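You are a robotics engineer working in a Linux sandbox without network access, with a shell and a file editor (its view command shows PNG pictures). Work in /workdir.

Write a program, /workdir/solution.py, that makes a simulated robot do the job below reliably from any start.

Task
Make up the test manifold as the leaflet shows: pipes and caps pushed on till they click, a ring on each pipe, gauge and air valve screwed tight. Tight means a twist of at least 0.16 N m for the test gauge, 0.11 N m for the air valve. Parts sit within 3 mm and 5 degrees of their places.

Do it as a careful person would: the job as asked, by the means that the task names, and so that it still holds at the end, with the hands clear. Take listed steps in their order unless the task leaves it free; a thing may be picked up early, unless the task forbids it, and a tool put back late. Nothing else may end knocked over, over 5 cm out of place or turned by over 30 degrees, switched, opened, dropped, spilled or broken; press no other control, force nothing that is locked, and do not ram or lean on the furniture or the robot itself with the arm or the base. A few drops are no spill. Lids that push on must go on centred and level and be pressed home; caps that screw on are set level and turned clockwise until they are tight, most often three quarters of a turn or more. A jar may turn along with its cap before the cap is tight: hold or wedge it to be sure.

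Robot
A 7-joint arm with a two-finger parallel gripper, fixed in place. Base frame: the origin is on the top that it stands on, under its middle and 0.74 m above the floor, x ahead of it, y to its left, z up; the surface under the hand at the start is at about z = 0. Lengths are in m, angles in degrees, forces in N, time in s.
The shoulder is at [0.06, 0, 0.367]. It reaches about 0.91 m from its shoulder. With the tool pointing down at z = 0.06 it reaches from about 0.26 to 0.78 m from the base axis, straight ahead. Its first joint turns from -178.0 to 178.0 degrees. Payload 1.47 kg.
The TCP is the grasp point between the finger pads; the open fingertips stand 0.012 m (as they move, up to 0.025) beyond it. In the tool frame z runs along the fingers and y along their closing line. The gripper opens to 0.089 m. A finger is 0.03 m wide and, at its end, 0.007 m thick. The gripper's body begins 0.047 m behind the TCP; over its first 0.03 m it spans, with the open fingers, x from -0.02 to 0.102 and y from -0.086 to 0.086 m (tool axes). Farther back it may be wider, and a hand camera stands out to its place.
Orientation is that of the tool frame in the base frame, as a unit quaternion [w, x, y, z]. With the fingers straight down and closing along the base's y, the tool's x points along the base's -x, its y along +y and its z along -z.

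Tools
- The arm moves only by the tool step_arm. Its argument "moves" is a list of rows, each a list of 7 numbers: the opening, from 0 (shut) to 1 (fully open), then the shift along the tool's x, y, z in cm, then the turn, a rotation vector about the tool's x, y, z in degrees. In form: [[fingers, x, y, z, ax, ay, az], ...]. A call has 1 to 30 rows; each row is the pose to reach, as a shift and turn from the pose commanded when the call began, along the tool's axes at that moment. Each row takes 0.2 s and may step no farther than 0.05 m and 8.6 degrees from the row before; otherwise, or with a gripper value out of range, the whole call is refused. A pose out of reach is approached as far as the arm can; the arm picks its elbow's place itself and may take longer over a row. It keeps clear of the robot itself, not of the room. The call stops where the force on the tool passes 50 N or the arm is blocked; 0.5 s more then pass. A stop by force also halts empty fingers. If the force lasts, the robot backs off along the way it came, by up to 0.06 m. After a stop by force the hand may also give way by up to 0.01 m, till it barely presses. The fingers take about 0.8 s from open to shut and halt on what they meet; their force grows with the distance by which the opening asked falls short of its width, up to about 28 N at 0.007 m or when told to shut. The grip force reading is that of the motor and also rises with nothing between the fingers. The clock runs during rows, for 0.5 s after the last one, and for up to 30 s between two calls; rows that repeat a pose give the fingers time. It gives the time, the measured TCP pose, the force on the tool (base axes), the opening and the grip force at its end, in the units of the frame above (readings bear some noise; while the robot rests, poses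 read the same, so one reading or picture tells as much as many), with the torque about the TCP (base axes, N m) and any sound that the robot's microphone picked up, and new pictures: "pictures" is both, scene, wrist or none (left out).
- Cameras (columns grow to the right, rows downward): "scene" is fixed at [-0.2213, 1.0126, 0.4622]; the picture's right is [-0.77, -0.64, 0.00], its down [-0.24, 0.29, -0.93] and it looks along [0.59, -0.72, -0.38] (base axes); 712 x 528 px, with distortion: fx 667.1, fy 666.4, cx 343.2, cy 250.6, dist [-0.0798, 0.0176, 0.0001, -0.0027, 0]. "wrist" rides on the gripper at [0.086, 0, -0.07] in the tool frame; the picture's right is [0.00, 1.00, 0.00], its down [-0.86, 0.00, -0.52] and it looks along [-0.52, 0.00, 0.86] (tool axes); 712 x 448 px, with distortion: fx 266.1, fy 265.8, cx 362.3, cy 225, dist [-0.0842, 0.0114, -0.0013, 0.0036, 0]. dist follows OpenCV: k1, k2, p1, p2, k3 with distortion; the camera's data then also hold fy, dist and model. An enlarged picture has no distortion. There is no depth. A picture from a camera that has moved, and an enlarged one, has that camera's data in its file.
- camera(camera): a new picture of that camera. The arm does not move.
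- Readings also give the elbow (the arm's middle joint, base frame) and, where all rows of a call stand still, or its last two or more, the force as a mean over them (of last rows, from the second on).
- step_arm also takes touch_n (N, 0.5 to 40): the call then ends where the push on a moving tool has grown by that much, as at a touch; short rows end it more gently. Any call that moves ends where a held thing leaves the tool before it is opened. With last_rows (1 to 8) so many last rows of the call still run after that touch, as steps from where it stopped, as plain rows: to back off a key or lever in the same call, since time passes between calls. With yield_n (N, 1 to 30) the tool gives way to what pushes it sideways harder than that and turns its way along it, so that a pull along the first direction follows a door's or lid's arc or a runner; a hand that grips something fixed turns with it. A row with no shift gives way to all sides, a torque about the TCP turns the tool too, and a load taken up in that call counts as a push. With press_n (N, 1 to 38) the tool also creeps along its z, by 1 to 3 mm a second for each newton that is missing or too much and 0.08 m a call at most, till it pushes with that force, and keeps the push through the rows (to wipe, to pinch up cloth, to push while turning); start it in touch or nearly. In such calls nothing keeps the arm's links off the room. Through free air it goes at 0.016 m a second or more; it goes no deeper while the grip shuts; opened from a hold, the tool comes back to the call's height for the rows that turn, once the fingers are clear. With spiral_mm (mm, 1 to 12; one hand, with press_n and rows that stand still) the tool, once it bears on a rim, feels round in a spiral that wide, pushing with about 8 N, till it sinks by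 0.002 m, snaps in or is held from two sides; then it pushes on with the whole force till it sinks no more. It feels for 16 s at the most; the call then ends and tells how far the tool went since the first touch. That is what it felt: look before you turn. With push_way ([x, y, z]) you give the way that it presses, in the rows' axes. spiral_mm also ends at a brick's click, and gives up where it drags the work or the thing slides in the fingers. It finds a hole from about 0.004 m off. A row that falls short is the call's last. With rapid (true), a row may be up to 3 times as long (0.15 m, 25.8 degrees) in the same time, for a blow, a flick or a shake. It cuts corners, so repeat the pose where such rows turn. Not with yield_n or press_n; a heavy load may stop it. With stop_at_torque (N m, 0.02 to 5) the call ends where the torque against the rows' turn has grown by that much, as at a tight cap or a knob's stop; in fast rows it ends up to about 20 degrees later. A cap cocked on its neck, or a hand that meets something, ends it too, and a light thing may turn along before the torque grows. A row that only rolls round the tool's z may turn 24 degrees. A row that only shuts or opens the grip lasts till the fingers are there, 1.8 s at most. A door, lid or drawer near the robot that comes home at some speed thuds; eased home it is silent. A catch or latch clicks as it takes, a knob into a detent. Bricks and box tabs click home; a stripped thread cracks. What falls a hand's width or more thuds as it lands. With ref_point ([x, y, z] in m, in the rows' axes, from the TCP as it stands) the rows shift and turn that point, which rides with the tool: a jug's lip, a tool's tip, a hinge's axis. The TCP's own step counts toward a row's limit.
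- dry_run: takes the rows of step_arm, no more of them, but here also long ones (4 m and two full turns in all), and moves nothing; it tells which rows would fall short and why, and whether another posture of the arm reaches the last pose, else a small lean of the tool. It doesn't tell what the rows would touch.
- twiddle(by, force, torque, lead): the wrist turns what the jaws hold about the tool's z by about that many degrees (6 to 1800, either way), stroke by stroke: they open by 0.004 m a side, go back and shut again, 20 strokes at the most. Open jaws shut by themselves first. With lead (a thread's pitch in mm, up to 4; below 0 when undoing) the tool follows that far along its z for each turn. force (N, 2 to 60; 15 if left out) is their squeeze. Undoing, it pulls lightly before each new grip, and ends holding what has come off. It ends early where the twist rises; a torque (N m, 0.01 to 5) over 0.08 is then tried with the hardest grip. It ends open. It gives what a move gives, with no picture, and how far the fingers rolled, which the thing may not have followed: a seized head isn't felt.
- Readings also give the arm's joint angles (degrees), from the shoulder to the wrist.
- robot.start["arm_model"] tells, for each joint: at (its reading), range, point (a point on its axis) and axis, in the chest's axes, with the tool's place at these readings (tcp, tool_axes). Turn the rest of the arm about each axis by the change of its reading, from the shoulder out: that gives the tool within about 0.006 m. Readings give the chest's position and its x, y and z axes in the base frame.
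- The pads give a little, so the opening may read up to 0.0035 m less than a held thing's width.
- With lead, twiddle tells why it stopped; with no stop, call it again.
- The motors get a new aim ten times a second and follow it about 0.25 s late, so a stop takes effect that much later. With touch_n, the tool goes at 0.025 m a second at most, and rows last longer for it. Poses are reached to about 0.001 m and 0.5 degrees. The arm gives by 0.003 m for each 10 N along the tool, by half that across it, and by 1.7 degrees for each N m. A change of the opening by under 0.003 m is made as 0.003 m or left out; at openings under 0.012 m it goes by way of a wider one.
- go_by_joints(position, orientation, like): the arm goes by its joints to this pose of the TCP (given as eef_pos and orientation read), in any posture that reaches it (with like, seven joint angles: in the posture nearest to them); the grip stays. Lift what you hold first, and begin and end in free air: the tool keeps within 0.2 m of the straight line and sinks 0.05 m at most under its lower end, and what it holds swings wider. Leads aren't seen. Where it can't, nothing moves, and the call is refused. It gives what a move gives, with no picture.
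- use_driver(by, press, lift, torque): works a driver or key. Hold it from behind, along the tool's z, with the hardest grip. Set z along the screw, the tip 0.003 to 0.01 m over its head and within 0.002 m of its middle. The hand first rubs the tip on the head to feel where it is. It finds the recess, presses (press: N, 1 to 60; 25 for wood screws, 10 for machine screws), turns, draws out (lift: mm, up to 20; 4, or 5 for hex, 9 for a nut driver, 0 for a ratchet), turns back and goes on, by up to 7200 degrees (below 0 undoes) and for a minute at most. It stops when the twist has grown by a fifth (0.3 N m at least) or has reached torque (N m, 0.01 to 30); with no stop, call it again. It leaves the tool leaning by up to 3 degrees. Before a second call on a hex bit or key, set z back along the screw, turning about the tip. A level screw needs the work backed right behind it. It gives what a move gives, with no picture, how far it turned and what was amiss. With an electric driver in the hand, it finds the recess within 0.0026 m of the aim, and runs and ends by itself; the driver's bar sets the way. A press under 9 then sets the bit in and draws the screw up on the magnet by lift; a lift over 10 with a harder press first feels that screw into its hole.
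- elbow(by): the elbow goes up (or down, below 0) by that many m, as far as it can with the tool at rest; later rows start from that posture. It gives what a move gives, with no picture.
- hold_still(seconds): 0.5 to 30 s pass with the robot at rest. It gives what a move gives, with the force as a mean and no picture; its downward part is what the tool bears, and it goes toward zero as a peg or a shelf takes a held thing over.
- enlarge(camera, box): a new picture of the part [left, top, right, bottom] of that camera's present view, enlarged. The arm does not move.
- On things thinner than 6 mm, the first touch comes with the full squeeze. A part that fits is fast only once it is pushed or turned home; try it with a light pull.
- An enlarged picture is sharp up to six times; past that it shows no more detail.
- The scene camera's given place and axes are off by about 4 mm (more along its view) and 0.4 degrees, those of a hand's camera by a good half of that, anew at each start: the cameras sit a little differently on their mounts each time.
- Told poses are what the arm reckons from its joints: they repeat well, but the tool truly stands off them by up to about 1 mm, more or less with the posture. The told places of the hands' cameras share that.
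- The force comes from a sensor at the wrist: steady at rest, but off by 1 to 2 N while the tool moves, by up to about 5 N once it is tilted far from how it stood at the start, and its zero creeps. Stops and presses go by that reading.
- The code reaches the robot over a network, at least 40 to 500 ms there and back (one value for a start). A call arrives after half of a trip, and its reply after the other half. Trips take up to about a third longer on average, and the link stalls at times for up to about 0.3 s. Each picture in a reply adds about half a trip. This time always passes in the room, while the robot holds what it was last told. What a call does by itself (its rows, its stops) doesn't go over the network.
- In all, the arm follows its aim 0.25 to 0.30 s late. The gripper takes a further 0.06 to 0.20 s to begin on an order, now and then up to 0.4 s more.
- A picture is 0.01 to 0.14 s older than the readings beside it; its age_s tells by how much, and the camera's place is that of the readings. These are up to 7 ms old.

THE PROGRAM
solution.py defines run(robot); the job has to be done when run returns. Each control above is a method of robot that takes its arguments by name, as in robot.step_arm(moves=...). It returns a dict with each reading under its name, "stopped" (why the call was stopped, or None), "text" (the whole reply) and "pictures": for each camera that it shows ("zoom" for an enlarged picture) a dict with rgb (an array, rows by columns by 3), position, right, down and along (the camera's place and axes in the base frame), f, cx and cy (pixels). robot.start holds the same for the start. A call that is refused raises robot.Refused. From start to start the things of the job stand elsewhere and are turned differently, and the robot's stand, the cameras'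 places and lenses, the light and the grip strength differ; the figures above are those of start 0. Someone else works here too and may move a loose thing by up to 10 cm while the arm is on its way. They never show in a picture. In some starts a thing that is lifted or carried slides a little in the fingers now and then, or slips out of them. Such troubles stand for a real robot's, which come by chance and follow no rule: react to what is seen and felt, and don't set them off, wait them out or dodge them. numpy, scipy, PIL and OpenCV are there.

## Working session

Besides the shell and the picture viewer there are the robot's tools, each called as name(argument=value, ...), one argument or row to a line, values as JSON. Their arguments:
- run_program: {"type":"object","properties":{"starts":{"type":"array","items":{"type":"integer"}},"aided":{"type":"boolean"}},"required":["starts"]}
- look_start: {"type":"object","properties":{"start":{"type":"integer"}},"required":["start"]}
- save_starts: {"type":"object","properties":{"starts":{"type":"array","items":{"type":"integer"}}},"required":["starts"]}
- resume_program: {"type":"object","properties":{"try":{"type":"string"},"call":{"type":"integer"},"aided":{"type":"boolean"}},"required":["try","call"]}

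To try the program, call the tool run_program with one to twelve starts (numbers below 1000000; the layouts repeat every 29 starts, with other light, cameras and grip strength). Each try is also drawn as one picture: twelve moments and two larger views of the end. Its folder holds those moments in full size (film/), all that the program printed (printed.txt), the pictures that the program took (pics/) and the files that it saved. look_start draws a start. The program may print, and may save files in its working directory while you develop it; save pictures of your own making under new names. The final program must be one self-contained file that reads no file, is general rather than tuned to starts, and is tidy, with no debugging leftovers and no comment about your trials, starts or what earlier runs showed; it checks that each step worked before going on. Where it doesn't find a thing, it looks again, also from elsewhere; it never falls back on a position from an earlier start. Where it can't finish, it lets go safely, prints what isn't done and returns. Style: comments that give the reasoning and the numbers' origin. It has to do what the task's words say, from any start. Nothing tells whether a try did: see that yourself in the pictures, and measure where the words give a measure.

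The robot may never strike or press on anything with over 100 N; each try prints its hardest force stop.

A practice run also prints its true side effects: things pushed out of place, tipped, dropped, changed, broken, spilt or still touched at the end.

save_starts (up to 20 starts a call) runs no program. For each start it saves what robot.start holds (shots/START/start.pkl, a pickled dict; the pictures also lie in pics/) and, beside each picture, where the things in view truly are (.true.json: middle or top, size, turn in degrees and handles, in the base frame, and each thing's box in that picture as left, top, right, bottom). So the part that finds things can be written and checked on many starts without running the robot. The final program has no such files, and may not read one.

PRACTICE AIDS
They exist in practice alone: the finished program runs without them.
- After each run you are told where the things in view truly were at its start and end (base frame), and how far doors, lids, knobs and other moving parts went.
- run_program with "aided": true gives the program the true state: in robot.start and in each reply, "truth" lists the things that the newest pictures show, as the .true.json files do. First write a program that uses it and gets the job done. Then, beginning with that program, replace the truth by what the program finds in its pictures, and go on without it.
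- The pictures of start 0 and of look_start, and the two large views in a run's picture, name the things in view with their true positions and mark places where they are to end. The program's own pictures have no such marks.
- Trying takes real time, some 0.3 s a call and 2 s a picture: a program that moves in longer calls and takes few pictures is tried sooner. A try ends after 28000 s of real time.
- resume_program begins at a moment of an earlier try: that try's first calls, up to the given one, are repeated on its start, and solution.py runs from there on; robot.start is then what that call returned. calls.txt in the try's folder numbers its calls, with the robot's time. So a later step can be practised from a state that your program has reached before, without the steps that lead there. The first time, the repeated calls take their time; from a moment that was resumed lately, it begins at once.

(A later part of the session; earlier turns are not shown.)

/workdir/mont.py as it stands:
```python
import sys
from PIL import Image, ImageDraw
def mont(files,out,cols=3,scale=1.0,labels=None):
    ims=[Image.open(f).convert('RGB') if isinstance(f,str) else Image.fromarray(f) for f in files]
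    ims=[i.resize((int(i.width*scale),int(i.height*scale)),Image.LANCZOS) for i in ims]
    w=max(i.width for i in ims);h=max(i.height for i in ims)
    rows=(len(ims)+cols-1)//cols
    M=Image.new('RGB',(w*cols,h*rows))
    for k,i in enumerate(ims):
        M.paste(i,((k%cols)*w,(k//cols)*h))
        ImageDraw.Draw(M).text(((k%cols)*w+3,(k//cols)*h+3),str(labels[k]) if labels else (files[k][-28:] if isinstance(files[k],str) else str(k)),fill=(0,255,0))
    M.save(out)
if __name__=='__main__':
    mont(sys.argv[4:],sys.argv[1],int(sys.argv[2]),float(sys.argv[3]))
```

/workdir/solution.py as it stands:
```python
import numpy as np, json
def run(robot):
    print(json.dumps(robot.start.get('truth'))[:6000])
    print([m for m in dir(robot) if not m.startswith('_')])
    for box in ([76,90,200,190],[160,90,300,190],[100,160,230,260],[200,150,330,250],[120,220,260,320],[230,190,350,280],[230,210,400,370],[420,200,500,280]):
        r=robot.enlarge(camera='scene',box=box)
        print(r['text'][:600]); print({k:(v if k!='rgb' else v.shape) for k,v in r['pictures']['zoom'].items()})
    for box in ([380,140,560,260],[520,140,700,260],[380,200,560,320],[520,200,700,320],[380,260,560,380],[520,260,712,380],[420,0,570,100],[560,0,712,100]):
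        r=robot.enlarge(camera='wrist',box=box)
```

View /workdir/tmp/a.png

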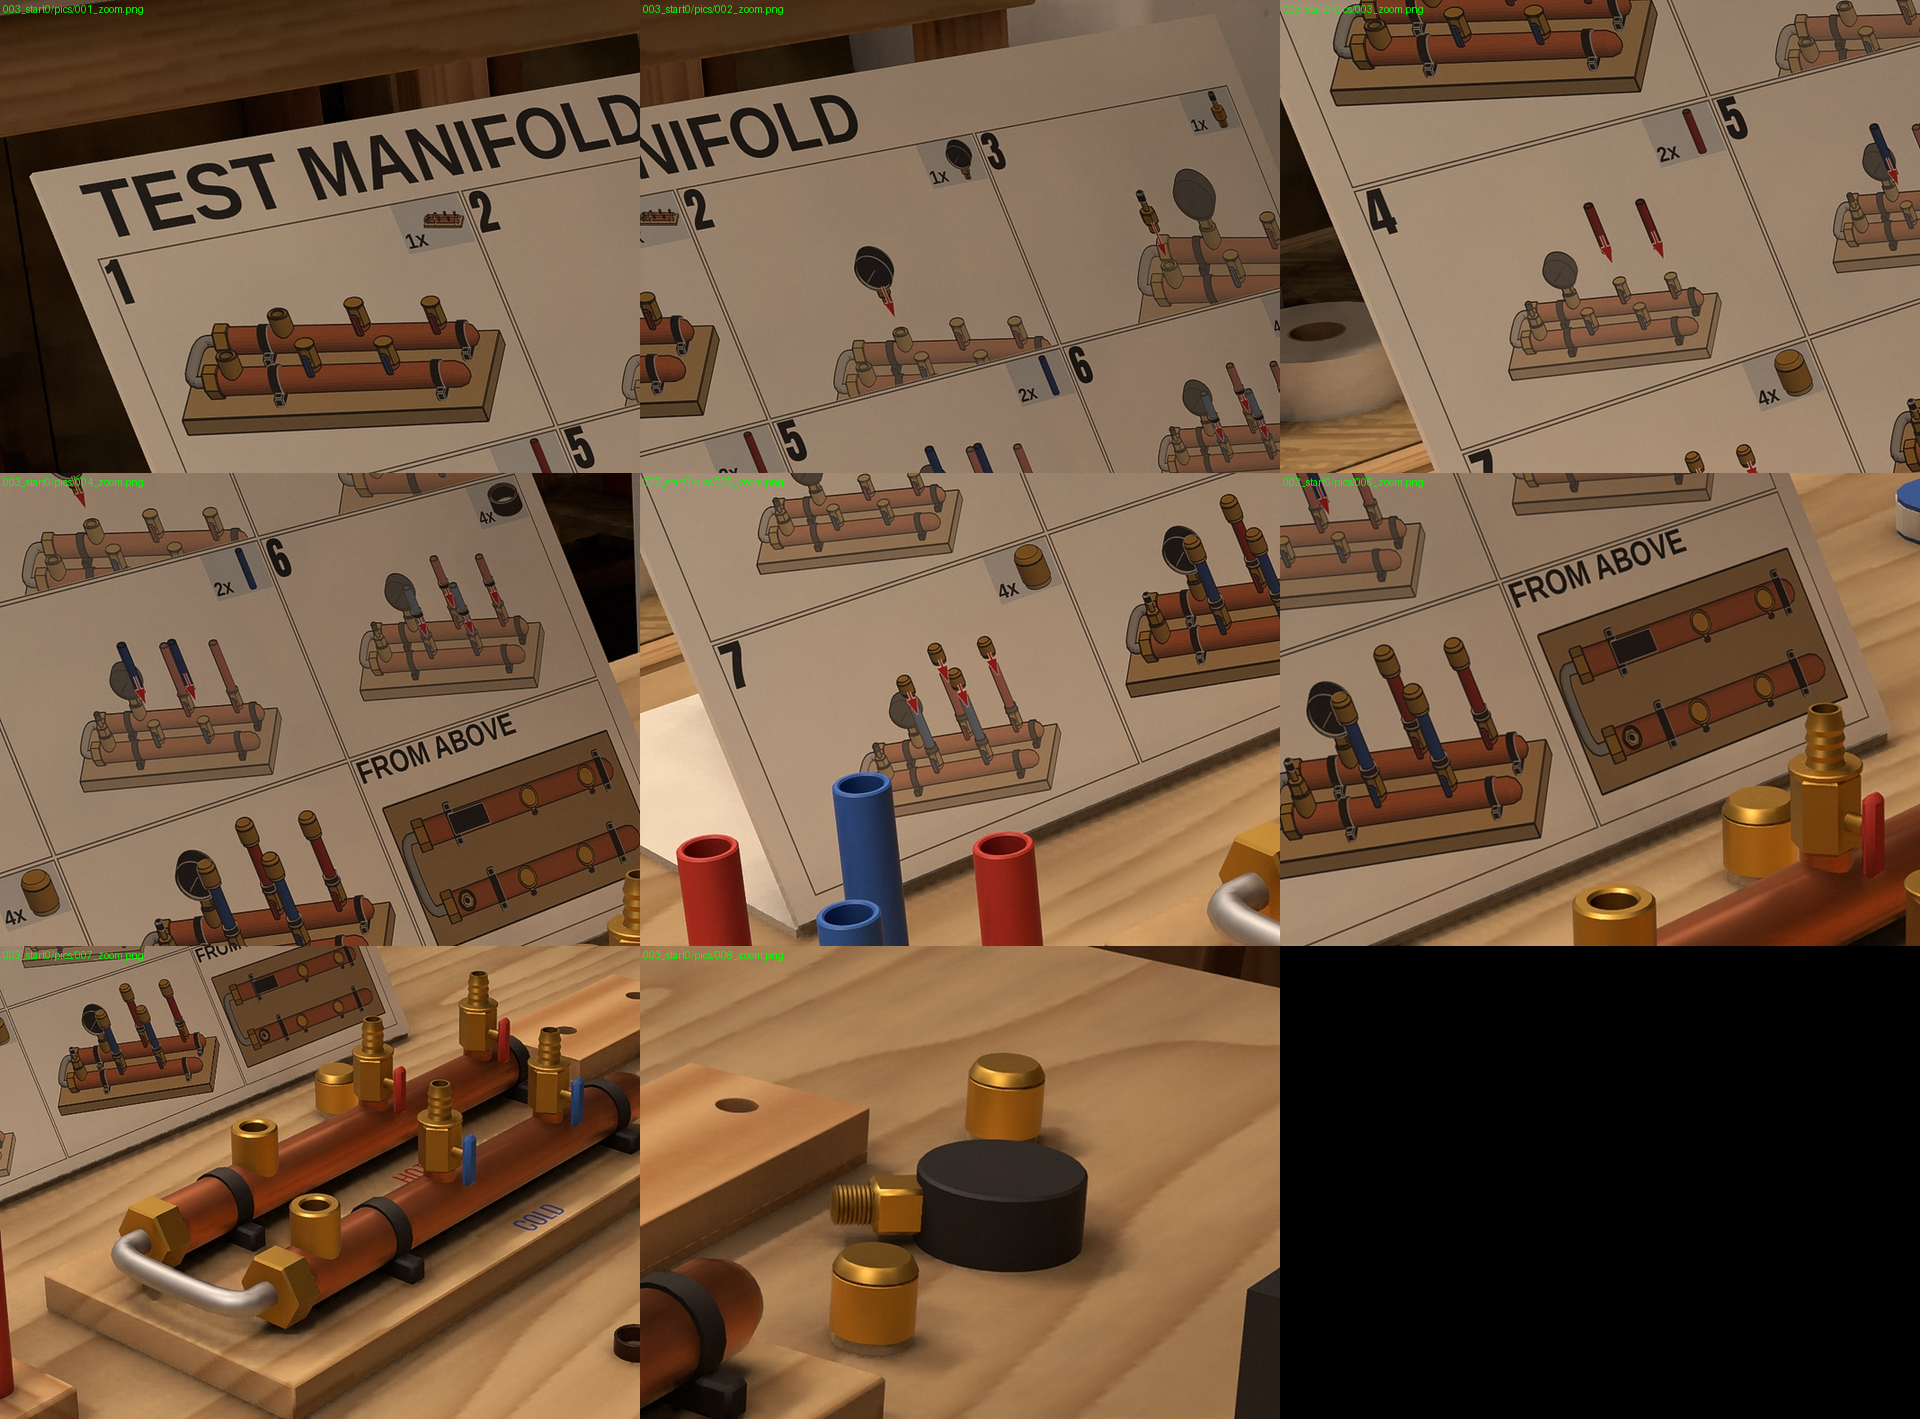

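View /workdir/tmp/b.png

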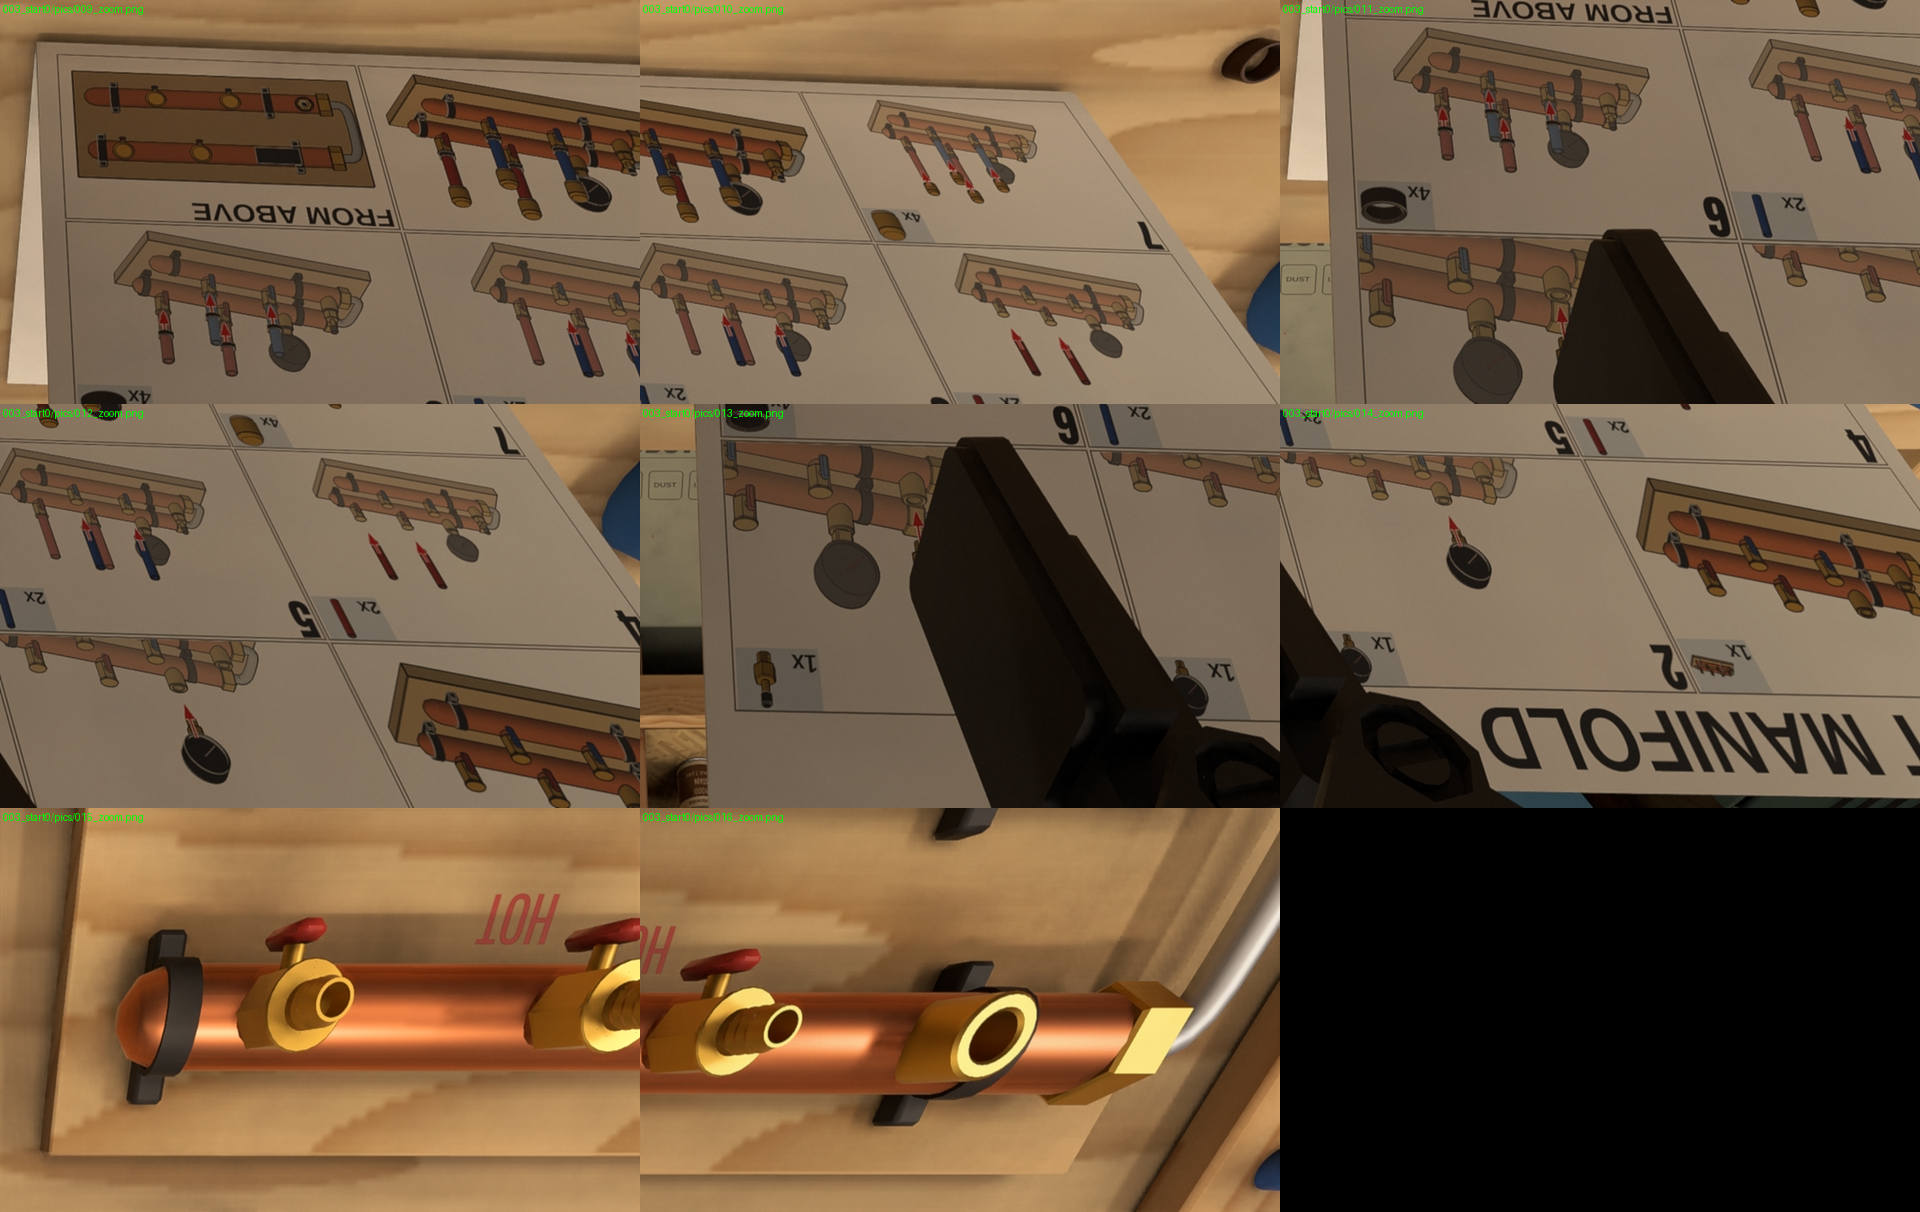

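look_start(
  start=12,
)

```text
time: 0.0
eef_pos: [0.4363, 0.1053, 0.3426]
orientation: [0.0, 0.0, 1.0, -0.001]
contact_force: [0.0, 0.0, 0.0]
wrist_torque: [0.0, 0.0, 0.0]
grip_width: 0.0888
grasp_force: 0.0
joint angles: [91.5, -40.4, -61.5, 128.2, -35.9, 76.9, -133.7]
elbow: [0.1111, -0.1699, 0.606]
chest position: [-0.0001, -0.0, 0.367]
chest axes: [[1.0, -0.0004, 0.0], [0.0004, 1.0, 0.0], [0.0, 0.0, 1.0]]
pictures: runs/004_start12/pics/000_scene.png, runs/004_start12/pics/000_wrist.png
```

```bash
cd /workdir; python3 -m pip list 2>/dev/null | head -50; which gcc g++ ffmpeg; python3 - <<'E'
import json,pickle,numpy as np
# things in the board's frame
rows={}
for s in range(29):
    T={}
    for c in('scene','wrist'):
        for t in json.load(open(f'shots/{s}/pics/000_{c}.true.json'))['things']:
            T[(t['name'],tuple(t['centre']))]=t
    b=[t for t in T.values() if t['name']=='manifold board']
    r=sorted((round(np.hypot(t['centre'][0]-.06,t['centre'][1]),2),t['name'].split()[-1],t['centre'][:2]) for t in T.values() if t['name'].split()[-1] in('ring','cap','gauge','valve','stub'))
    print(s,r[:2],r[-2:])
    if not b: continue
    b=b[0];a=np.radians(b['yaw']);R=np.array([[np.cos(a),np.sin(a)],[-np.sin(a),np.cos(a)]])
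    for t in T.values():
        rows.setdefault(t['name'],[]).append(list(R@(np.array(t['centre'][:2])-b['centre'][:2]))+[(t['yaw']-b['yaw']+180)%360-180])
    rows.setdefault('robot',[]).append(list(R@(-np.array(b['centre'][:2])))+[-b['yaw']])
for k,v in rows.items():
    v=np.array(v);print(k,len(v),v.min(0).round(3),v.max(0).round(3))
E
```

```text
0 [(np.float64(0.18), 'cap', [0.221, -0.084]), (np.float64(0.27), 'cap', [0.308, 0.094])] [(np.float64(0.76), 'ring', [0.517, 0.611]), (np.float64(0.78), 'ring', [0.36, 0.723])]
1 [(np.float64(0.22), 'valve', [0.215, -0.155]), (np.float64(0.23), 'cap', [-0.028, -0.216])] [(np.float64(0.71), 'ring', [0.645, -0.404]), (np.float64(0.79), 'ring', [0.64, -0.538])]
2 [(np.float64(0.2), 'valve', [0.197, -0.152]), (np.float64(0.27), 'cap', [0.132, 0.262])] [(np.float64(0.6), 'stub', [0.289, 0.55]), (np.float64(0.61), 'stub', [0.347, 0.536])]
3 [(np.float64(0.2), 'cap', [0.216, -0.13]), (np.float64(0.2), 'cap', [0.25, 0.051])] [(np.float64(0.65), 'ring', [0.593, 0.379]), (np.float64(0.71), 'ring', [0.682, 0.337])]
4 [(np.float64(0.14), 'cap', [0.196, 0.03]), (np.float64(0.17), 'cap', [0.18, -0.119])] [(np.float64(0.64), 'cap', [0.546, -0.419]), (np.float64(0.68), 'gauge', [0.453, -0.555])]
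5 [(np.float64(0.13), 'cap', [0.164, -0.082]), (np.float64(0.19), 'cap', [0.21, -0.122])] [(np.float64(0.65), 'ring', [0.66, 0.249]), (np.float64(0.67), 'stub', [0.724, 0.078])]
6 [(np.float64(0.2), 'cap', [0.198, -0.142]), (np.float64(0.26), 'ring', [0.294, 0.105])] [(np.float64(0.59), 'stub', [0.604, 0.221]), (np.float64(0.6), 'stub', [0.633, 0.169])]
7 [(np.float64(0.24), 'valve', [0.295, -0.034]), (np.float64(0.28), 'gauge', [0.327, 0.094])] [(np.float64(0.63), 'stub', [0.294, 0.586]), (np.float64(0.76), 'ring', [0.369, 0.694])]
8 [(np.float64(0.16), 'cap', [0.177, -0.108]), (np.float64(0.21), 'cap', [0.253, -0.088])] [(np.float64(0.64), 'stub', [0.678, 0.174]), (np.float64(0.73), 'ring', [0.748, 0.254])]
9 [(np.float64(0.13), 'ring', [0.166, 0.072]), (np.float64(0.26), 'cap', [0.239, -0.188])] [(np.float64(0.72), 'gauge', [0.606, -0.47]), (np.float64(0.76), 'valve', [0.53, -0.591])]
10 [(np.float64(0.12), 'cap', [0.18, 0.028]), (np.float64(0.25), 'gauge', [0.304, 0.061])] [(np.float64(0.67), 'stub', [0.376, 0.592]), (np.float64(0.7), 'stub', [0.436, 0.588])]
11 [(np.float64(0.18), 'cap', [0.096, -0.174]), (np.float64(0.3), 'cap', [0.285, -0.193])] [(np.float64(0.64), 'stub', [0.691, 0.11]), (np.float64(0.66), 'stub', [0.703, 0.159])]
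12 [(np.float64(0.25), 'ring', [0.193, 0.213]), (np.float64(0.31), 'ring', [0.178, 0.288])] [(np.float64(0.77), 'cap', [0.764, 0.318]), (np.float64(0.81), 'valve', [0.833, 0.226])]
13 [(np.float64(0.2), 'cap', [0.238, 0.09]), (np.float64(0.21), 'cap', [0.259, -0.065])] [(np.float64(0.67), 'stub', [0.444, 0.552]), (np.float64(0.79), 'ring', [0.489, 0.66])]
14 [(np.float64(0.15), 'cap', [0.085, -0.152]), (np.float64(0.19), 'cap', [0.209, -0.121])] [(np.float64(0.5), 'ring', [0.537, -0.138]), (np.float64(0.52), 'stub', [0.566, 0.098])]
15 [(np.float64(0.25), 'cap', [0.209, -0.198]), (np.float64(0.29), 'cap', [0.206, -0.25])] [(np.float64(0.55), 'ring', [0.372, 0.457]), (np.float64(0.58), 'ring', [0.426, 0.449])]
16 [(np.float64(0.21), 'valve', [0.259, -0.06]), (np.float64(0.28), 'cap', [0.154, 0.265])] [(np.float64(0.61), 'stub', [0.394, 0.514]), (np.float64(0.63), 'stub', [0.45, 0.492])]
17 [(np.float64(0.25), 'ring', [0.308, 0.051]), (np.float64(0.3), 'stub', [0.327, 0.127])] [(np.float64(0.66), 'cap', [0.6, -0.375]), (np.float64(0.68), 'valve', [0.738, -0.093])]
18 [(np.float64(0.25), 'ring', [0.158, 0.232]), (np.float64(0.27), 'cap', [0.259, -0.18])] [(np.float64(0.63), 'stub', [0.392, 0.531]), (np.float64(0.68), 'ring', [0.478, 0.533])]
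19 [(np.float64(0.26), 'ring', [0.259, -0.168]), (np.float64(0.26), 'ring', [0.302, 0.107])] [(np.float64(0.71), 'cap', [0.766, -0.072]), (np.float64(0.75), 'valve', [0.727, -0.347])]
20 [(np.float64(0.18), 'valve', [0.199, 0.108]), (np.float64(0.23), 'gauge', [0.277, -0.082])] [(np.float64(0.68), 'stub', [0.34, 0.618]), (np.float64(0.76), 'ring', [0.444, 0.658])]
21 [(np.float64(0.19), 'cap', [0.166, 0.16]), (np.float64(0.2), 'valve', [0.236, 0.096])] [(np.float64(0.73), 'stub', [0.371, 0.665]), (np.float64(0.75), 'stub', [0.43, 0.657])]
22 [(np.float64(0.19), 'cap', [0.246, 0.043]), (np.float64(0.21), 'valve', [0.216, 0.147])] [(np.float64(0.67), 'stub', [0.359, 0.604]), (np.float64(0.71), 'stub', [0.339, 0.65])]
23 [(np.float64(0.12), 'ring', [0.175, 0.048]), (np.float64(0.24), 'cap', [0.233, 0.168])] [(np.float64(0.53), 'stub', [0.363, 0.431]), (np.float64(0.71), 'ring', [0.493, 0.558])]
24 [(np.float64(0.15), 'ring', [0.196, 0.062]), (np.float64(0.2), 'ring', [0.243, 0.082])] [(np.float64(0.64), 'cap', [0.684, -0.16]), (np.float64(0.82), 'cap', [0.762, -0.415])]
25 [(np.float64(0.15), 'cap', [0.176, -0.098]), (np.float64(0.23), 'cap', [0.281, -0.079])] [(np.float64(0.66), 'stub', [0.411, 0.554]), (np.float64(0.71), 'ring', [0.22, 0.687])]
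26 [(np.float64(0.27), 'ring', [0.316, -0.071]), (np.float64(0.27), 'stub', [0.235, 0.21])] [(np.float64(0.7), 'valve', [0.755, -0.046]), (np.float64(0.82), 'cap', [0.869, -0.132])]
27 [(np.float64(0.16), 'cap', [0.197, 0.077]), (np.float64(0.16), 'cap', [0.213, -0.043])] [(np.float64(0.67), 'stub', [0.328, 0.609]), (np.float64(0.69), 'stub', [0.388, 0.606])]
28 [(np.float64(0.14), 'gauge', [0.201, 0.022]), (np.float64(0.22), 'ring', [0.238, 0.129])] [(np.float64(0.69), 'ring', [0.486, 0.541]), (np.float64(0.74), 'ring', [0.456, 0.63])]
black crimp ring 104 [  -0.417   -0.312 -180.   ] [1.45e-01 1.88e-01 1.78e+02]
blue pipe stub 52 [ -0.344  -0.083 -30.   ] [-0.211  0.188 31.   ]
red pipe stub 52 [ -0.34   -0.093 -30.   ] [-0.212  0.192 31.   ]
push-fit cap 99 [-1.60e-01 -2.54e-01 -1.78e+02] [  0.402   0.271 176.   ]
test gauge 26 [-1.03e-01 -1.92e-01 -1.78e+02] [  0.464   0.216 169.   ]
air valve 26 [ 2.00e-02 -1.95e-01 -1.79e+02] [4.03e-01 1.74e-01 1.75e+02]
manifold board 26 [0. 0. 0.] [0. 0. 0.]
peg block 12 [ -0.31   -0.057 -30.   ] [-0.247  0.079 31.   ]
robot 26 [  -0.431   -0.35  -180.   ] [  0.37  -0.25 135.  ]
gauge block 6 [ 0.257  0.06  -1.   ] [0.28 0.07 0.  ]
leaflet 6 [-0.046  0.279 -1.   ] [0.011 0.294 2.   ]which: no gcc in (/usr/local/sbin:/usr/local/bin:/usr/sbin:/usr/bin:/sbin:/bin)
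which: no g++ in (/usr/local/sbin:/usr/local/bin:/usr/sbin:/usr/bin:/sbin:/bin)
which: no ffmpeg in (/usr/local/sbin:/usr/local/bin:/usr/sbin:/usr/bin:/sbin:/bin)
```

View /workdir/runs/004_start12/pics/000_scene.png

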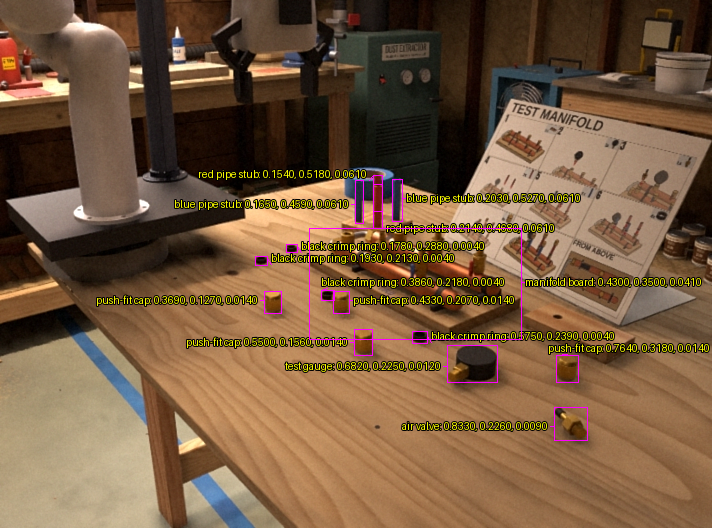

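```bash
cd /workdir; mkdir -p dev; cat > dev/base.py <<'E'
import numpy as np, json, pickle, cv2
from scipy.spatial.transform import Rotation as Rot
def q2R(q): return Rot.from_quat([q[1],q[2],q[3],q[0]]).as_matrix()
def R2q(R):
    q=Rot.from_matrix(R).as_quat(); return [float(q[3]),float(q[0]),float(q[1]),float(q[2])]
def rot(ax,deg): 
    ax=np.array(ax,float); return Rot.from_rotvec(ax/np.linalg.norm(ax)*np.radians(deg)).as_matrix()
DOWN=np.diag([-1.,1,-1])
def down(yaw,pitch=0):
    return rot([0,0,1],yaw)@DOWN@rot([0,1,0],pitch)
def project(p,P):
    P=np.atleast_2d(P)-np.array(p['position'])
    z=P@np.array(p['along']);x=P@np.array(p['right'])/z;y=P@np.array(p['down'])/z
    if 'dist' in p:
        k1,k2,p1,p2,k3=p['dist'];r2=x*x+y*y;g=1+k1*r2+k2*r2*r2+k3*r2**3
        x,y=x*g+2*p1*x*y+p2*(r2+2*x*x),y*g+p1*(r2+2*y*y)+2*p2*x*y
    return np.stack([p['f']*x+p['cx'],p.get('fy',p['f'])*y+p['cy']],1)
def rays(p,uv):
    uv=np.atleast_2d(np.array(uv,float))
    K=np.array([[p['f'],0,p['cx']],[0,p.get('fy',p['f']),p['cy']],[0,0,1.]])
    n=cv2.undistortPointsIter(uv[:,None],K,np.array(p.get('dist',[0.]*5),float),None,None,(3,30,1e-6))[:,0]
    d=n[:,:1]*np.array(p['right'])+n[:,1:]*np.array(p['down'])+np.array(p['along'])
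    return d/np.linalg.norm(d,axis=1,keepdims=True)
def onz(p,uv,z):
    d=rays(p,uv);o=np.array(p['position']);return o+d*((z-o[2])/d[:,2:])
class A:
    def __init__(s,robot):
        s.r=robot;s.take(robot.start);s.g=min(1,s.last['grip_width']/0.0888);s.cams={}
        s.cams.update(robot.start.get('pictures') or {})
    def take(s,r):
        s.last=r;s.p=np.array(r['eef_pos']);s.R=q2R(r['orientation']);return r
    def say(s,tag=''):
        r=s.last
        print(tag,'|',' ; '.join(l for l in r['text'].split('\n') if not l.startswith(('chest','elbow'))))
    def move(s,p=None,R=None,g=None,step=0.03,turn=7,hold=0,**kw):
        p=s.p if p is None else np.array(p,float);R=s.R if R is None else R
        if g is not None:s.g=g
        while True:
            d=s.R.T@(p-s.p);w=Rot.from_matrix(s.R.T@R).as_rotvec(degrees=True)
            n=max(1,int(np.ceil(max(np.linalg.norm(d)/step,np.linalg.norm(w)/turn))))
            rows=[[float(s.g),*map(float,d*100*k/n),*map(float,w*k/n)] for k in range(1,n+1)]
            rows+=[rows[-1]]*hold
            r=s.take(s.r.step_arm(moves=rows[:30],**kw))
            if n<=30 or r['stopped']:return r
    def joints(s,p,R,like=None):
        kw={} if like is None else dict(like=[float(x) for x in like])
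        return s.take(s.r.go_by_joints(position=[float(x) for x in p],orientation=R2q(R),**kw))
    def cam(s,c):
        r=s.r.camera(camera=c);s.cams[c]=r['pictures'][c];s.truth=r.get('truth');return s.cams[c]
    def zoom(s,c,P,half):
        p=dict(s.cams[c]) if c in s.cams else dict(s.cam(c))
        if c=='wrist':
            p.update(position=s.p+s.R@[.086,0,-.07],right=s.R@[0,1,0],down=s.R@[-.855,0,-.518],along=s.R@[-.518,0,.855])
        u=project(p,P)[0];h=half*p['f']/((np.array(P)-p['position'])@p['along'])
        H,W=p['rgb'].shape[:2]
        box=[max(0,u[0]-h),max(0,u[1]-h),min(W,u[0]+h),min(H,u[1]+h)]
        try:
            r=s.r.enlarge(camera=c,box=[int(b) for b in box])
        except s.r.Refused as e:
            print('zoom refused',box,e);return None
        s.truth=r.get('truth');return r['pictures']['zoom']
E
cat > dev/e1.py <<'E'
def run(robot):
    a=A(robot)
    sc=a.cams['scene']
    P=np.array([0.15,0.5,0.25])
    d=P-sc['position'];az=np.degrees(np.arctan2(d[1],d[0]))
    print('az',az)
    for yaw,gs in((az+180,(1,.6,.24,0)),(az+90,(0,1)),(az,(1,))):
        a.joints(P,down(yaw));a.say('j')
        for g in gs:
            a.move(P,down(yaw),g=g,hold=4);a.say('g%s'%g)
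            a.zoom('scene',P+[0,0,.05],.085)
        a.zoom('scene',P+[0,0,.1],.16)
    a.cam('scene')
    B=np.array([0.35,0.32,0.05])
    for yaw in (0,90,-90,45):
        R=down(yaw,-10)
        c=B-0.30*(R@[-.518,0,.855])
        a.joints(c-R@[.086,0,-.07],R);a.say('view');a.cam('wrist')
        print([ (t['name'],t['centre'],t['yaw']) for t in a.truth if 'board' in t['name'] or 'valve' in t['name']])
        for dy in(-.1,0,.1): a.zoom('wrist',B+[0,dy,0.01],.075)
E
cat dev/base.py dev/e1.py > solution.py
```

```text
(no output)
```

run_program(
  starts=[0],
  aided=true,
)

```text
start 0: the program ran to its end; ended at 40 s after 41 calls; force stops 0; side effects: none; picture: runs/005_start0/film.png
truly, at the start (base frame, m): black crimp ring middle [0.517, 0.611, 0.004], turned -76.0 degrees; black crimp ring middle [0.191, 0.346, 0.004], turned -85.0 degrees; black crimp ring middle [0.36, 0.723, 0.004], turned 36.0 degrees; black crimp ring middle [0.307, 0.584, 0.004], turned -130.0 degrees; blue pipe stub middle [0.367, 0.621, 0.061], turned -89.0 degrees; blue pipe stub middle [0.427, 0.571, 0.061], turned -89.0 degrees; red pipe stub middle [0.367, 0.571, 0.061], turned -89.0 degrees; red pipe stub middle [0.427, 0.621, 0.061], turned -89.0 degrees; push-fit cap middle [0.476, 0.227, 0.014], turned -172.0 degrees; push-fit cap middle [0.308, 0.094, 0.014], turned 158.0 degrees; push-fit cap middle [0.361, -0.076, 0.014], turned 72.0 degrees; push-fit cap middle [0.221, -0.084, 0.014], turned -161.0 degrees; test gauge middle [0.328, 0.011, 0.012], turned -50.0 degrees; gauge block middle [0.42, 0.04, 0.01], turned -90.0 degrees; leaflet middle [0.621, 0.315, 0.133], turned -92.0 degrees; thread tape spool middle [0.65, -0.1, 0.008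], turned -90.0 degrees
truly, at the end (base frame, m): black crimp ring middle [0.517, 0.611, 0.004], turned -76.0 degrees; black crimp ring middle [0.191, 0.346, 0.004], turned -85.0 degrees; black crimp ring middle [0.36, 0.723, 0.004], turned 36.0 degrees; black crimp ring middle [0.307, 0.584, 0.004], turned -130.0 degrees; blue pipe stub middle [0.367, 0.621, 0.061], turned -89.0 degrees; blue pipe stub middle [0.427, 0.571, 0.061], turned -89.0 degrees; red pipe stub middle [0.367, 0.571, 0.061], turned -89.0 degrees; red pipe stub middle [0.427, 0.621, 0.061], turned -89.0 degrees; push-fit cap middle [0.476, 0.227, 0.014], turned -172.0 degrees; push-fit cap middle [0.308, 0.094, 0.014], turned 158.0 degrees; push-fit cap middle [0.361, -0.076, 0.014], turned 72.0 degrees; push-fit cap middle [0.221, -0.084, 0.014], turned -161.0 degrees; test gauge middle [0.328, 0.011, 0.012], turned -50.0 degrees; manifold board middle [0.35, 0.32, 0.041], turned -90.0 degrees; gauge block middle [0.42, 0.04, 0.01], turned -90.0 degrees; leaflet middle [0.621, 0.315, 0.133], turned -92.0 degrees
rip_width: 0.0 ; grasp_force: 22.5 ; joint angles: [52.5, 13.7, 28.9, 115.2, -8.2, 53.0, -130.3] ; joints allow a turn about the tool's z of: [310.0, -80.0]
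g1 | time: 21.4 ; eef_pos: [0.1499, 0.5005, 0.2504] ; orientation: [0.001, -0.306, 0.952, -0.002] ; contact_force: [0.0, 0.0, 0.4] ; mean force: [0.02, -0.36, 0.21] ; wrist_torque: [0.0, 0.0, 0.0] ; grip_width: 0.0888 ; grasp_force: 0.0 ; joint angles: [52.7, 13.9, 28.9, 114.7, -8.6, 53.6, -129.6] ; joints allow a turn about the tool's z of: [310.0, -80.0]
j | time: 24.0 ; eef_pos: [0.15, 0.4996, 0.2501] ; orientation: [0.0, 0.455, 0.891, -0.001] ; contact_force: [0.1, -0.4, -0.3] ; wrist_torque: [0.05, 0.03, 0.0] ; grip_width: 0.0888 ; grasp_force: 0.1 ; joint angles: [71.3, 12.2, 9.0, 115.2, -2.4, 52.9, -44.4]
g1 | time: 25.6 ; eef_pos: [0.15, 0.4999, 0.2503] ; orientation: [0.0, 0.454, 0.891, -0.001] ; contact_force: [0.4, -0.3, -0.4] ; mean force: [0.27, -0.22, -0.3] ; wrist_torque: [0.05, 0.07, 0.0] ; grip_width: 0.0888 ; grasp_force: 0.0 ; joint angles: [71.2, 12.3, 9.0, 115.1, -2.4, 53.0, -44.5] ; joints allow a turn about the tool's z of: [220.0, -130.0]
view | time: 27.7 ; eef_pos: [0.2491, 0.3203, 0.2218] ; orientation: [0.088, 0.0, 0.996, 0.0] ; contact_force: [0.2, 0.2, 0.2] ; wrist_torque: [-0.04, 0.04, -0.01] ; grip_width: 0.0888 ; grasp_force: 0.1 ; joint angles: [84.1, -12.6, -21.3, 149.6, -21.5, 39.6, -100.6]
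[('air valve', [0.149, 0.079, 0.009], -141.0), ('manifold board', [0.35, 0.32, 0.041], -90.0)]
view | time: 32.7 ; eef_pos: [0.3499, 0.219, 0.2221] ; orientation: [-0.062, 0.705, -0.704, -0.062] ; contact_force: [0.4, -0.2, 0.3] ; wrist_torque: [0.03, 0.07, 0.01] ; grip_width: 0.0888 ; grasp_force: 0.0 ; joint angles: [-13.6, -20.4, 47.9, 150.9, 35.6, 43.1, 96.6]
[('air valve', [0.149, 0.079, 0.009], -141.0), ('manifold board', [0.35, 0.32, 0.041], -90.0)]
view | time: 36.1 ; eef_pos: [0.3497, 0.4208, 0.2215] ; orientation: [0.06, 0.705, 0.704, -0.063] ; contact_force: [0.1, -0.7, 0.2] ; wrist_torque: [0.12, 0.0, 0.0] ; grip_width: 0.0888 ; grasp_force: 0.0 ; joint angles: [26.5, 24.8, 35.3, 106.0, -21.0, 64.1, -18.6]
[('manifold board', [0.35, 0.32, 0.041], -90.0)]
view | time: 40.0 ; eef_pos: [0.2789, 0.2488, 0.2212] ; orientation: [0.08, -0.38, 0.921, 0.031] ; contact_force: [0.3, -0.2, 0.6] ; wrist_torque: [0.01, 0.07, 0.01] ; grip_width: 0.0888 ; grasp_force: 0.0 ; joint angles: [75.6, -26.7, -29.8, 161.5, -24.4, 34.5, -158.2]
[('manifold board', [0.35, 0.32, 0.041], -90.0)]
```

```bash
cd /workdir; ls runs/005_start0/pics/*.png | xargs -n1 basename | tr '\n' ' '; cut -c1-330 runs/005_start0/printed.txt | head -9; python3 mont.py tmp/a.png 3 0.9 $(ls runs/005_start0/pics/*zoom.png | head -10 | sed '9d')
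```

```text
000_scene.png 000_wrist.png 004_zoom.png 006_zoom.png 008_zoom.png 011_zoom.png 012_zoom.png 016_zoom.png 018_zoom.png 019_zoom.png 023_zoom.png 024_zoom.png 025_scene.png 027_wrist.png 028_zoom.png 029_zoom.png 030_zoom.png 033_wrist.png 034_zoom.png 035_zoom.png 036_zoom.png 038_wrist.png 039_zoom.png 040_zoom.png 041_zoom.png 044_wrist.png 045_zoom.png 046_zoom.png 047_zoom.png az -54.0824395088907
j | time: 5.8 ; eef_pos: [0.1498, 0.5003, 0.2497] ; orientation: [0.0, 0.89, -0.456, 0.002] ; contact_force: [0.3, 0.0, 0.2] ; wrist_torque: [-0.01, 0.05, -0.01] ; grip_width: 0.0888 ; grasp_force: 0.1 ; joint angles: [127.7, 18.9, -51.6, 114.5, 17.9, 54.9, 121.4]
g1 | time: 7.3 ; eef_pos: [0.1503, 0.4998, 0.2501] ; orientation: [-0.001, 0.892, -0.452, -0.002] ; contact_force: [0.3, -0.3, 0.3] ; mean force: [0.2, -0.2, 0.22] ; wrist_torque: [0.04, 0.06, 0.0] ; grip_width: 0.0888 ; grasp_force: 0.0 ; joint angles: [127.6, 18.4, -51.6, 115.0, 18.0, 54.4, 120.7] ; joints allow a turn about t
g0.6 | time: 9.0 ; eef_pos: [0.1499, 0.4998, 0.25] ; orientation: [0.0, 0.89, -0.456, 0.002] ; contact_force: [0.6, -0.4, -0.1] ; mean force: [0.56, -0.27, -0.07] ; wrist_torque: [0.04, 0.09, 0.01] ; grip_width: 0.0528 ; grasp_force: 0.0 ; joint angles: [127.7, 18.7, -51.6, 114.6, 17.7, 54.9, 121.5] ; joints allow a turn about t
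g0.24 | time: 10.7 ; eef_pos: [0.1501, 0.4998, 0.25] ; orientation: [-0.001, 0.89, -0.456, -0.002] ; contact_force: [0.1, -0.3, 0.2] ; mean force: [0.49, -0.28, -0.01] ; wrist_torque: [0.04, 0.03, 0.01] ; grip_width: 0.0208 ; grasp_force: 0.0 ; joint angles: [127.6, 18.4, -51.6, 115.0, 18.0, 54.4, 121.2] ; joints allow a turn ab
g0 | time: 12.3 ; eef_pos: [0.15, 0.4998, 0.2499] ; orientation: [0.004, 0.892, -0.452, 0.0] ; contact_force: [0.1, 0.2, -0.2] ; mean force: [0.19, 0.07, -0.02] ; wrist_torque: [-0.02, 0.02, 0.0] ; grip_width: 0.0 ; grasp_force: 22.8 ; joint angles: [127.1, 19.0, -51.3, 114.2, 18.1, 55.5, 120.6] ; joints allow a turn about the t
j | time: 18.2 ; eef_pos: [0.1499, 0.4996, 0.2499] ; orientation: [0.0, -0.309, 0.951, 0.001] ; contact_force: [-0.2, -0.6, -0.1] ; wrist_torque: [0.09, -0.03, 0.0] ; grip_width: 0.0 ; grasp_force: 22.2 ; joint angles: [52.4, 13.6, 29.0, 115.3, -8.1, 53.0, -130.4]
g0 | time: 19.7 ; eef_pos: [0.1502, 0.5001, 0.2499] ; orientation: [0.0, -0.309, 0.951, 0.001] ; contact_force: [-0.1, -0.2, 0.3] ; mean force: [-0.05, -0.41, 0.11] ; wrist_torque: [0.04, -0.01, 0.0] ; grip_width: 0.0 ; grasp_force: 22.5 ; joint angles: [52.5, 13.7, 28.9, 115.2, -8.2, 53.0, -130.3] ; joints allow a turn about th
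g1 | time: 21.4 ; eef_pos: [0.1499, 0.5005, 0.2504] ; orientation: [0.001, -0.306, 0.952, -0.002] ; contact_force: [0.0, 0.0, 0.4] ; mean force: [0.02, -0.36, 0.21] ; wrist_torque: [0.0, 0.0, 0.0] ; grip_width: 0.0888 ; grasp_force: 0.0 ; joint angles: [52.7, 13.9, 28.9, 114.7, -8.6, 53.6, -129.6] ; joints allow a turn about the
```

View /workdir/tmp/a.png

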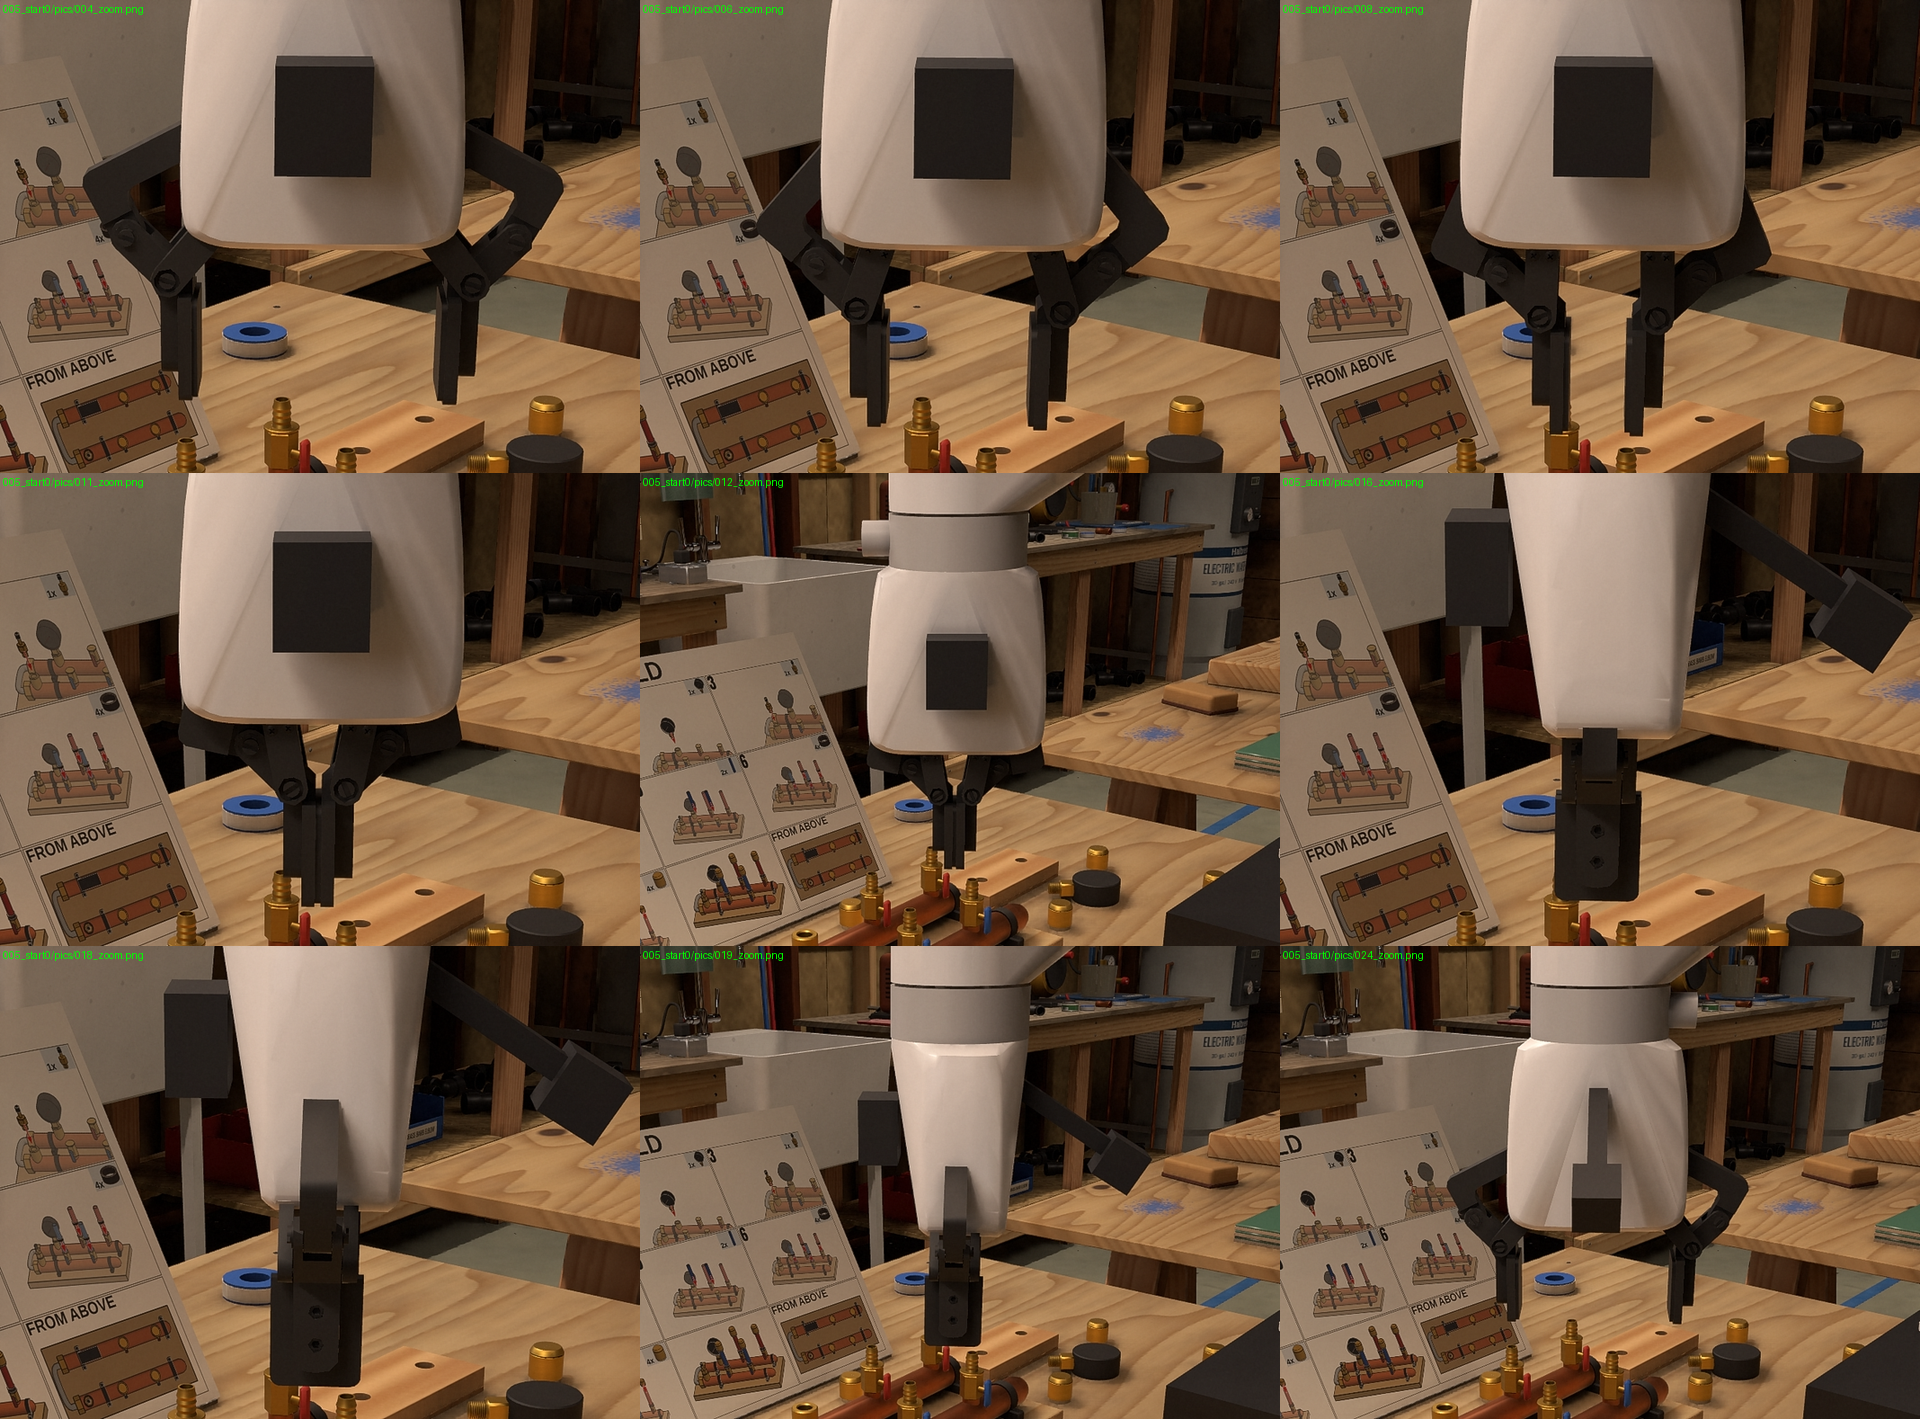

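```bash
cd /workdir; cat > dev/view.py <<'E'
import sys; sys.path.insert(0,'/workdir/dev'); sys.path.insert(0,'/workdir')
from base import *
from PIL import Image
from mont import mont
def load(f):
    f=f[:-4] if f.endswith('.png') else f
    p=json.load(open(f+'.json'))
    for k in('position','right','down','along','dist'):
        if k in p:p[k]=np.array(p[k],float)
    p['rgb']=np.array(Image.open(f+'.png').convert('RGB'));return p
def ortho(p,O,U,V,ur,vr,res,grid=0.01,gamma=1):
    us=np.arange(ur[0],ur[1],res);vs=np.arange(vr[0],vr[1],res)
    uu,vv=np.meshgrid(us,vs)
    P=np.array(O)+uu.reshape(-1,1)*np.array(U)+vv.reshape(-1,1)*np.array(V)
    q=project(p,P).astype(np.float32).reshape(len(vs),len(us),2)
    im=cv2.remap(p['rgb'],q[...,0],q[...,1],cv2.INTER_CUBIC)
    im=(255*(im/255.)**gamma).astype(np.uint8)
    if grid:
        ov=im.copy()
        for k in range(int(np.ceil(ur[0]/grid)),int(ur[1]/grid)+1):
            x=int(round((k*grid-ur[0])/res));cv2.line(ov,(x,0),(x,len(vs)),(0,255,255) if k%5 else (0,255,0),1)
        for k in range(int(np.ceil(vr[0]/grid)),int(vr[1]/grid)+1):
            y=int(round((k*grid-vr[0])/res));cv2.line(ov,(0,y),(len(us),y),(0,255,255) if k%5 else (0,255,0),1)
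        im=cv2.addWeighted(im,.72,ov,.28,0)
        for k in range(int(np.ceil(ur[0]/grid)),int(ur[1]/grid)+1):
            if k%5==0:cv2.putText(im,'%g'%round(k*grid*1000),(int(round((k*grid-ur[0])/res))+2,12),0,.45,(255,255,0),1)
        for k in range(int(np.ceil(vr[0]/grid)),int(vr[1]/grid)+1):
            if k%5==0:cv2.putText(im,'%g'%round(k*grid*1000),(2,int(round((k*grid-vr[0])/res))-2),0,.45,(255,255,0),1)
    return im
E
python3 - <<'E'
import sys; sys.path.insert(0,'dev')
from view import *
d='runs/005_start0/pics/'
P=np.array([.15,.5,.25]);az=-54.08
ims=[]
for f,yaw,ax in(('004',az+180,1),('008',az+180,1),('016',az+90,0),('019',az+90,0)):
    R=down(yaw);p=load(d+f+'_zoom')
    k=2 if f=='019' else 1
    ims.append(ortho(p,P,R[:,ax],R[:,2],(-.11*k,.11*k),(-.13*k,.035*k),.00025*k,gamma=.55))
mont(ims,'tmp/a.png',2)
E
```

```text
(no output)
```

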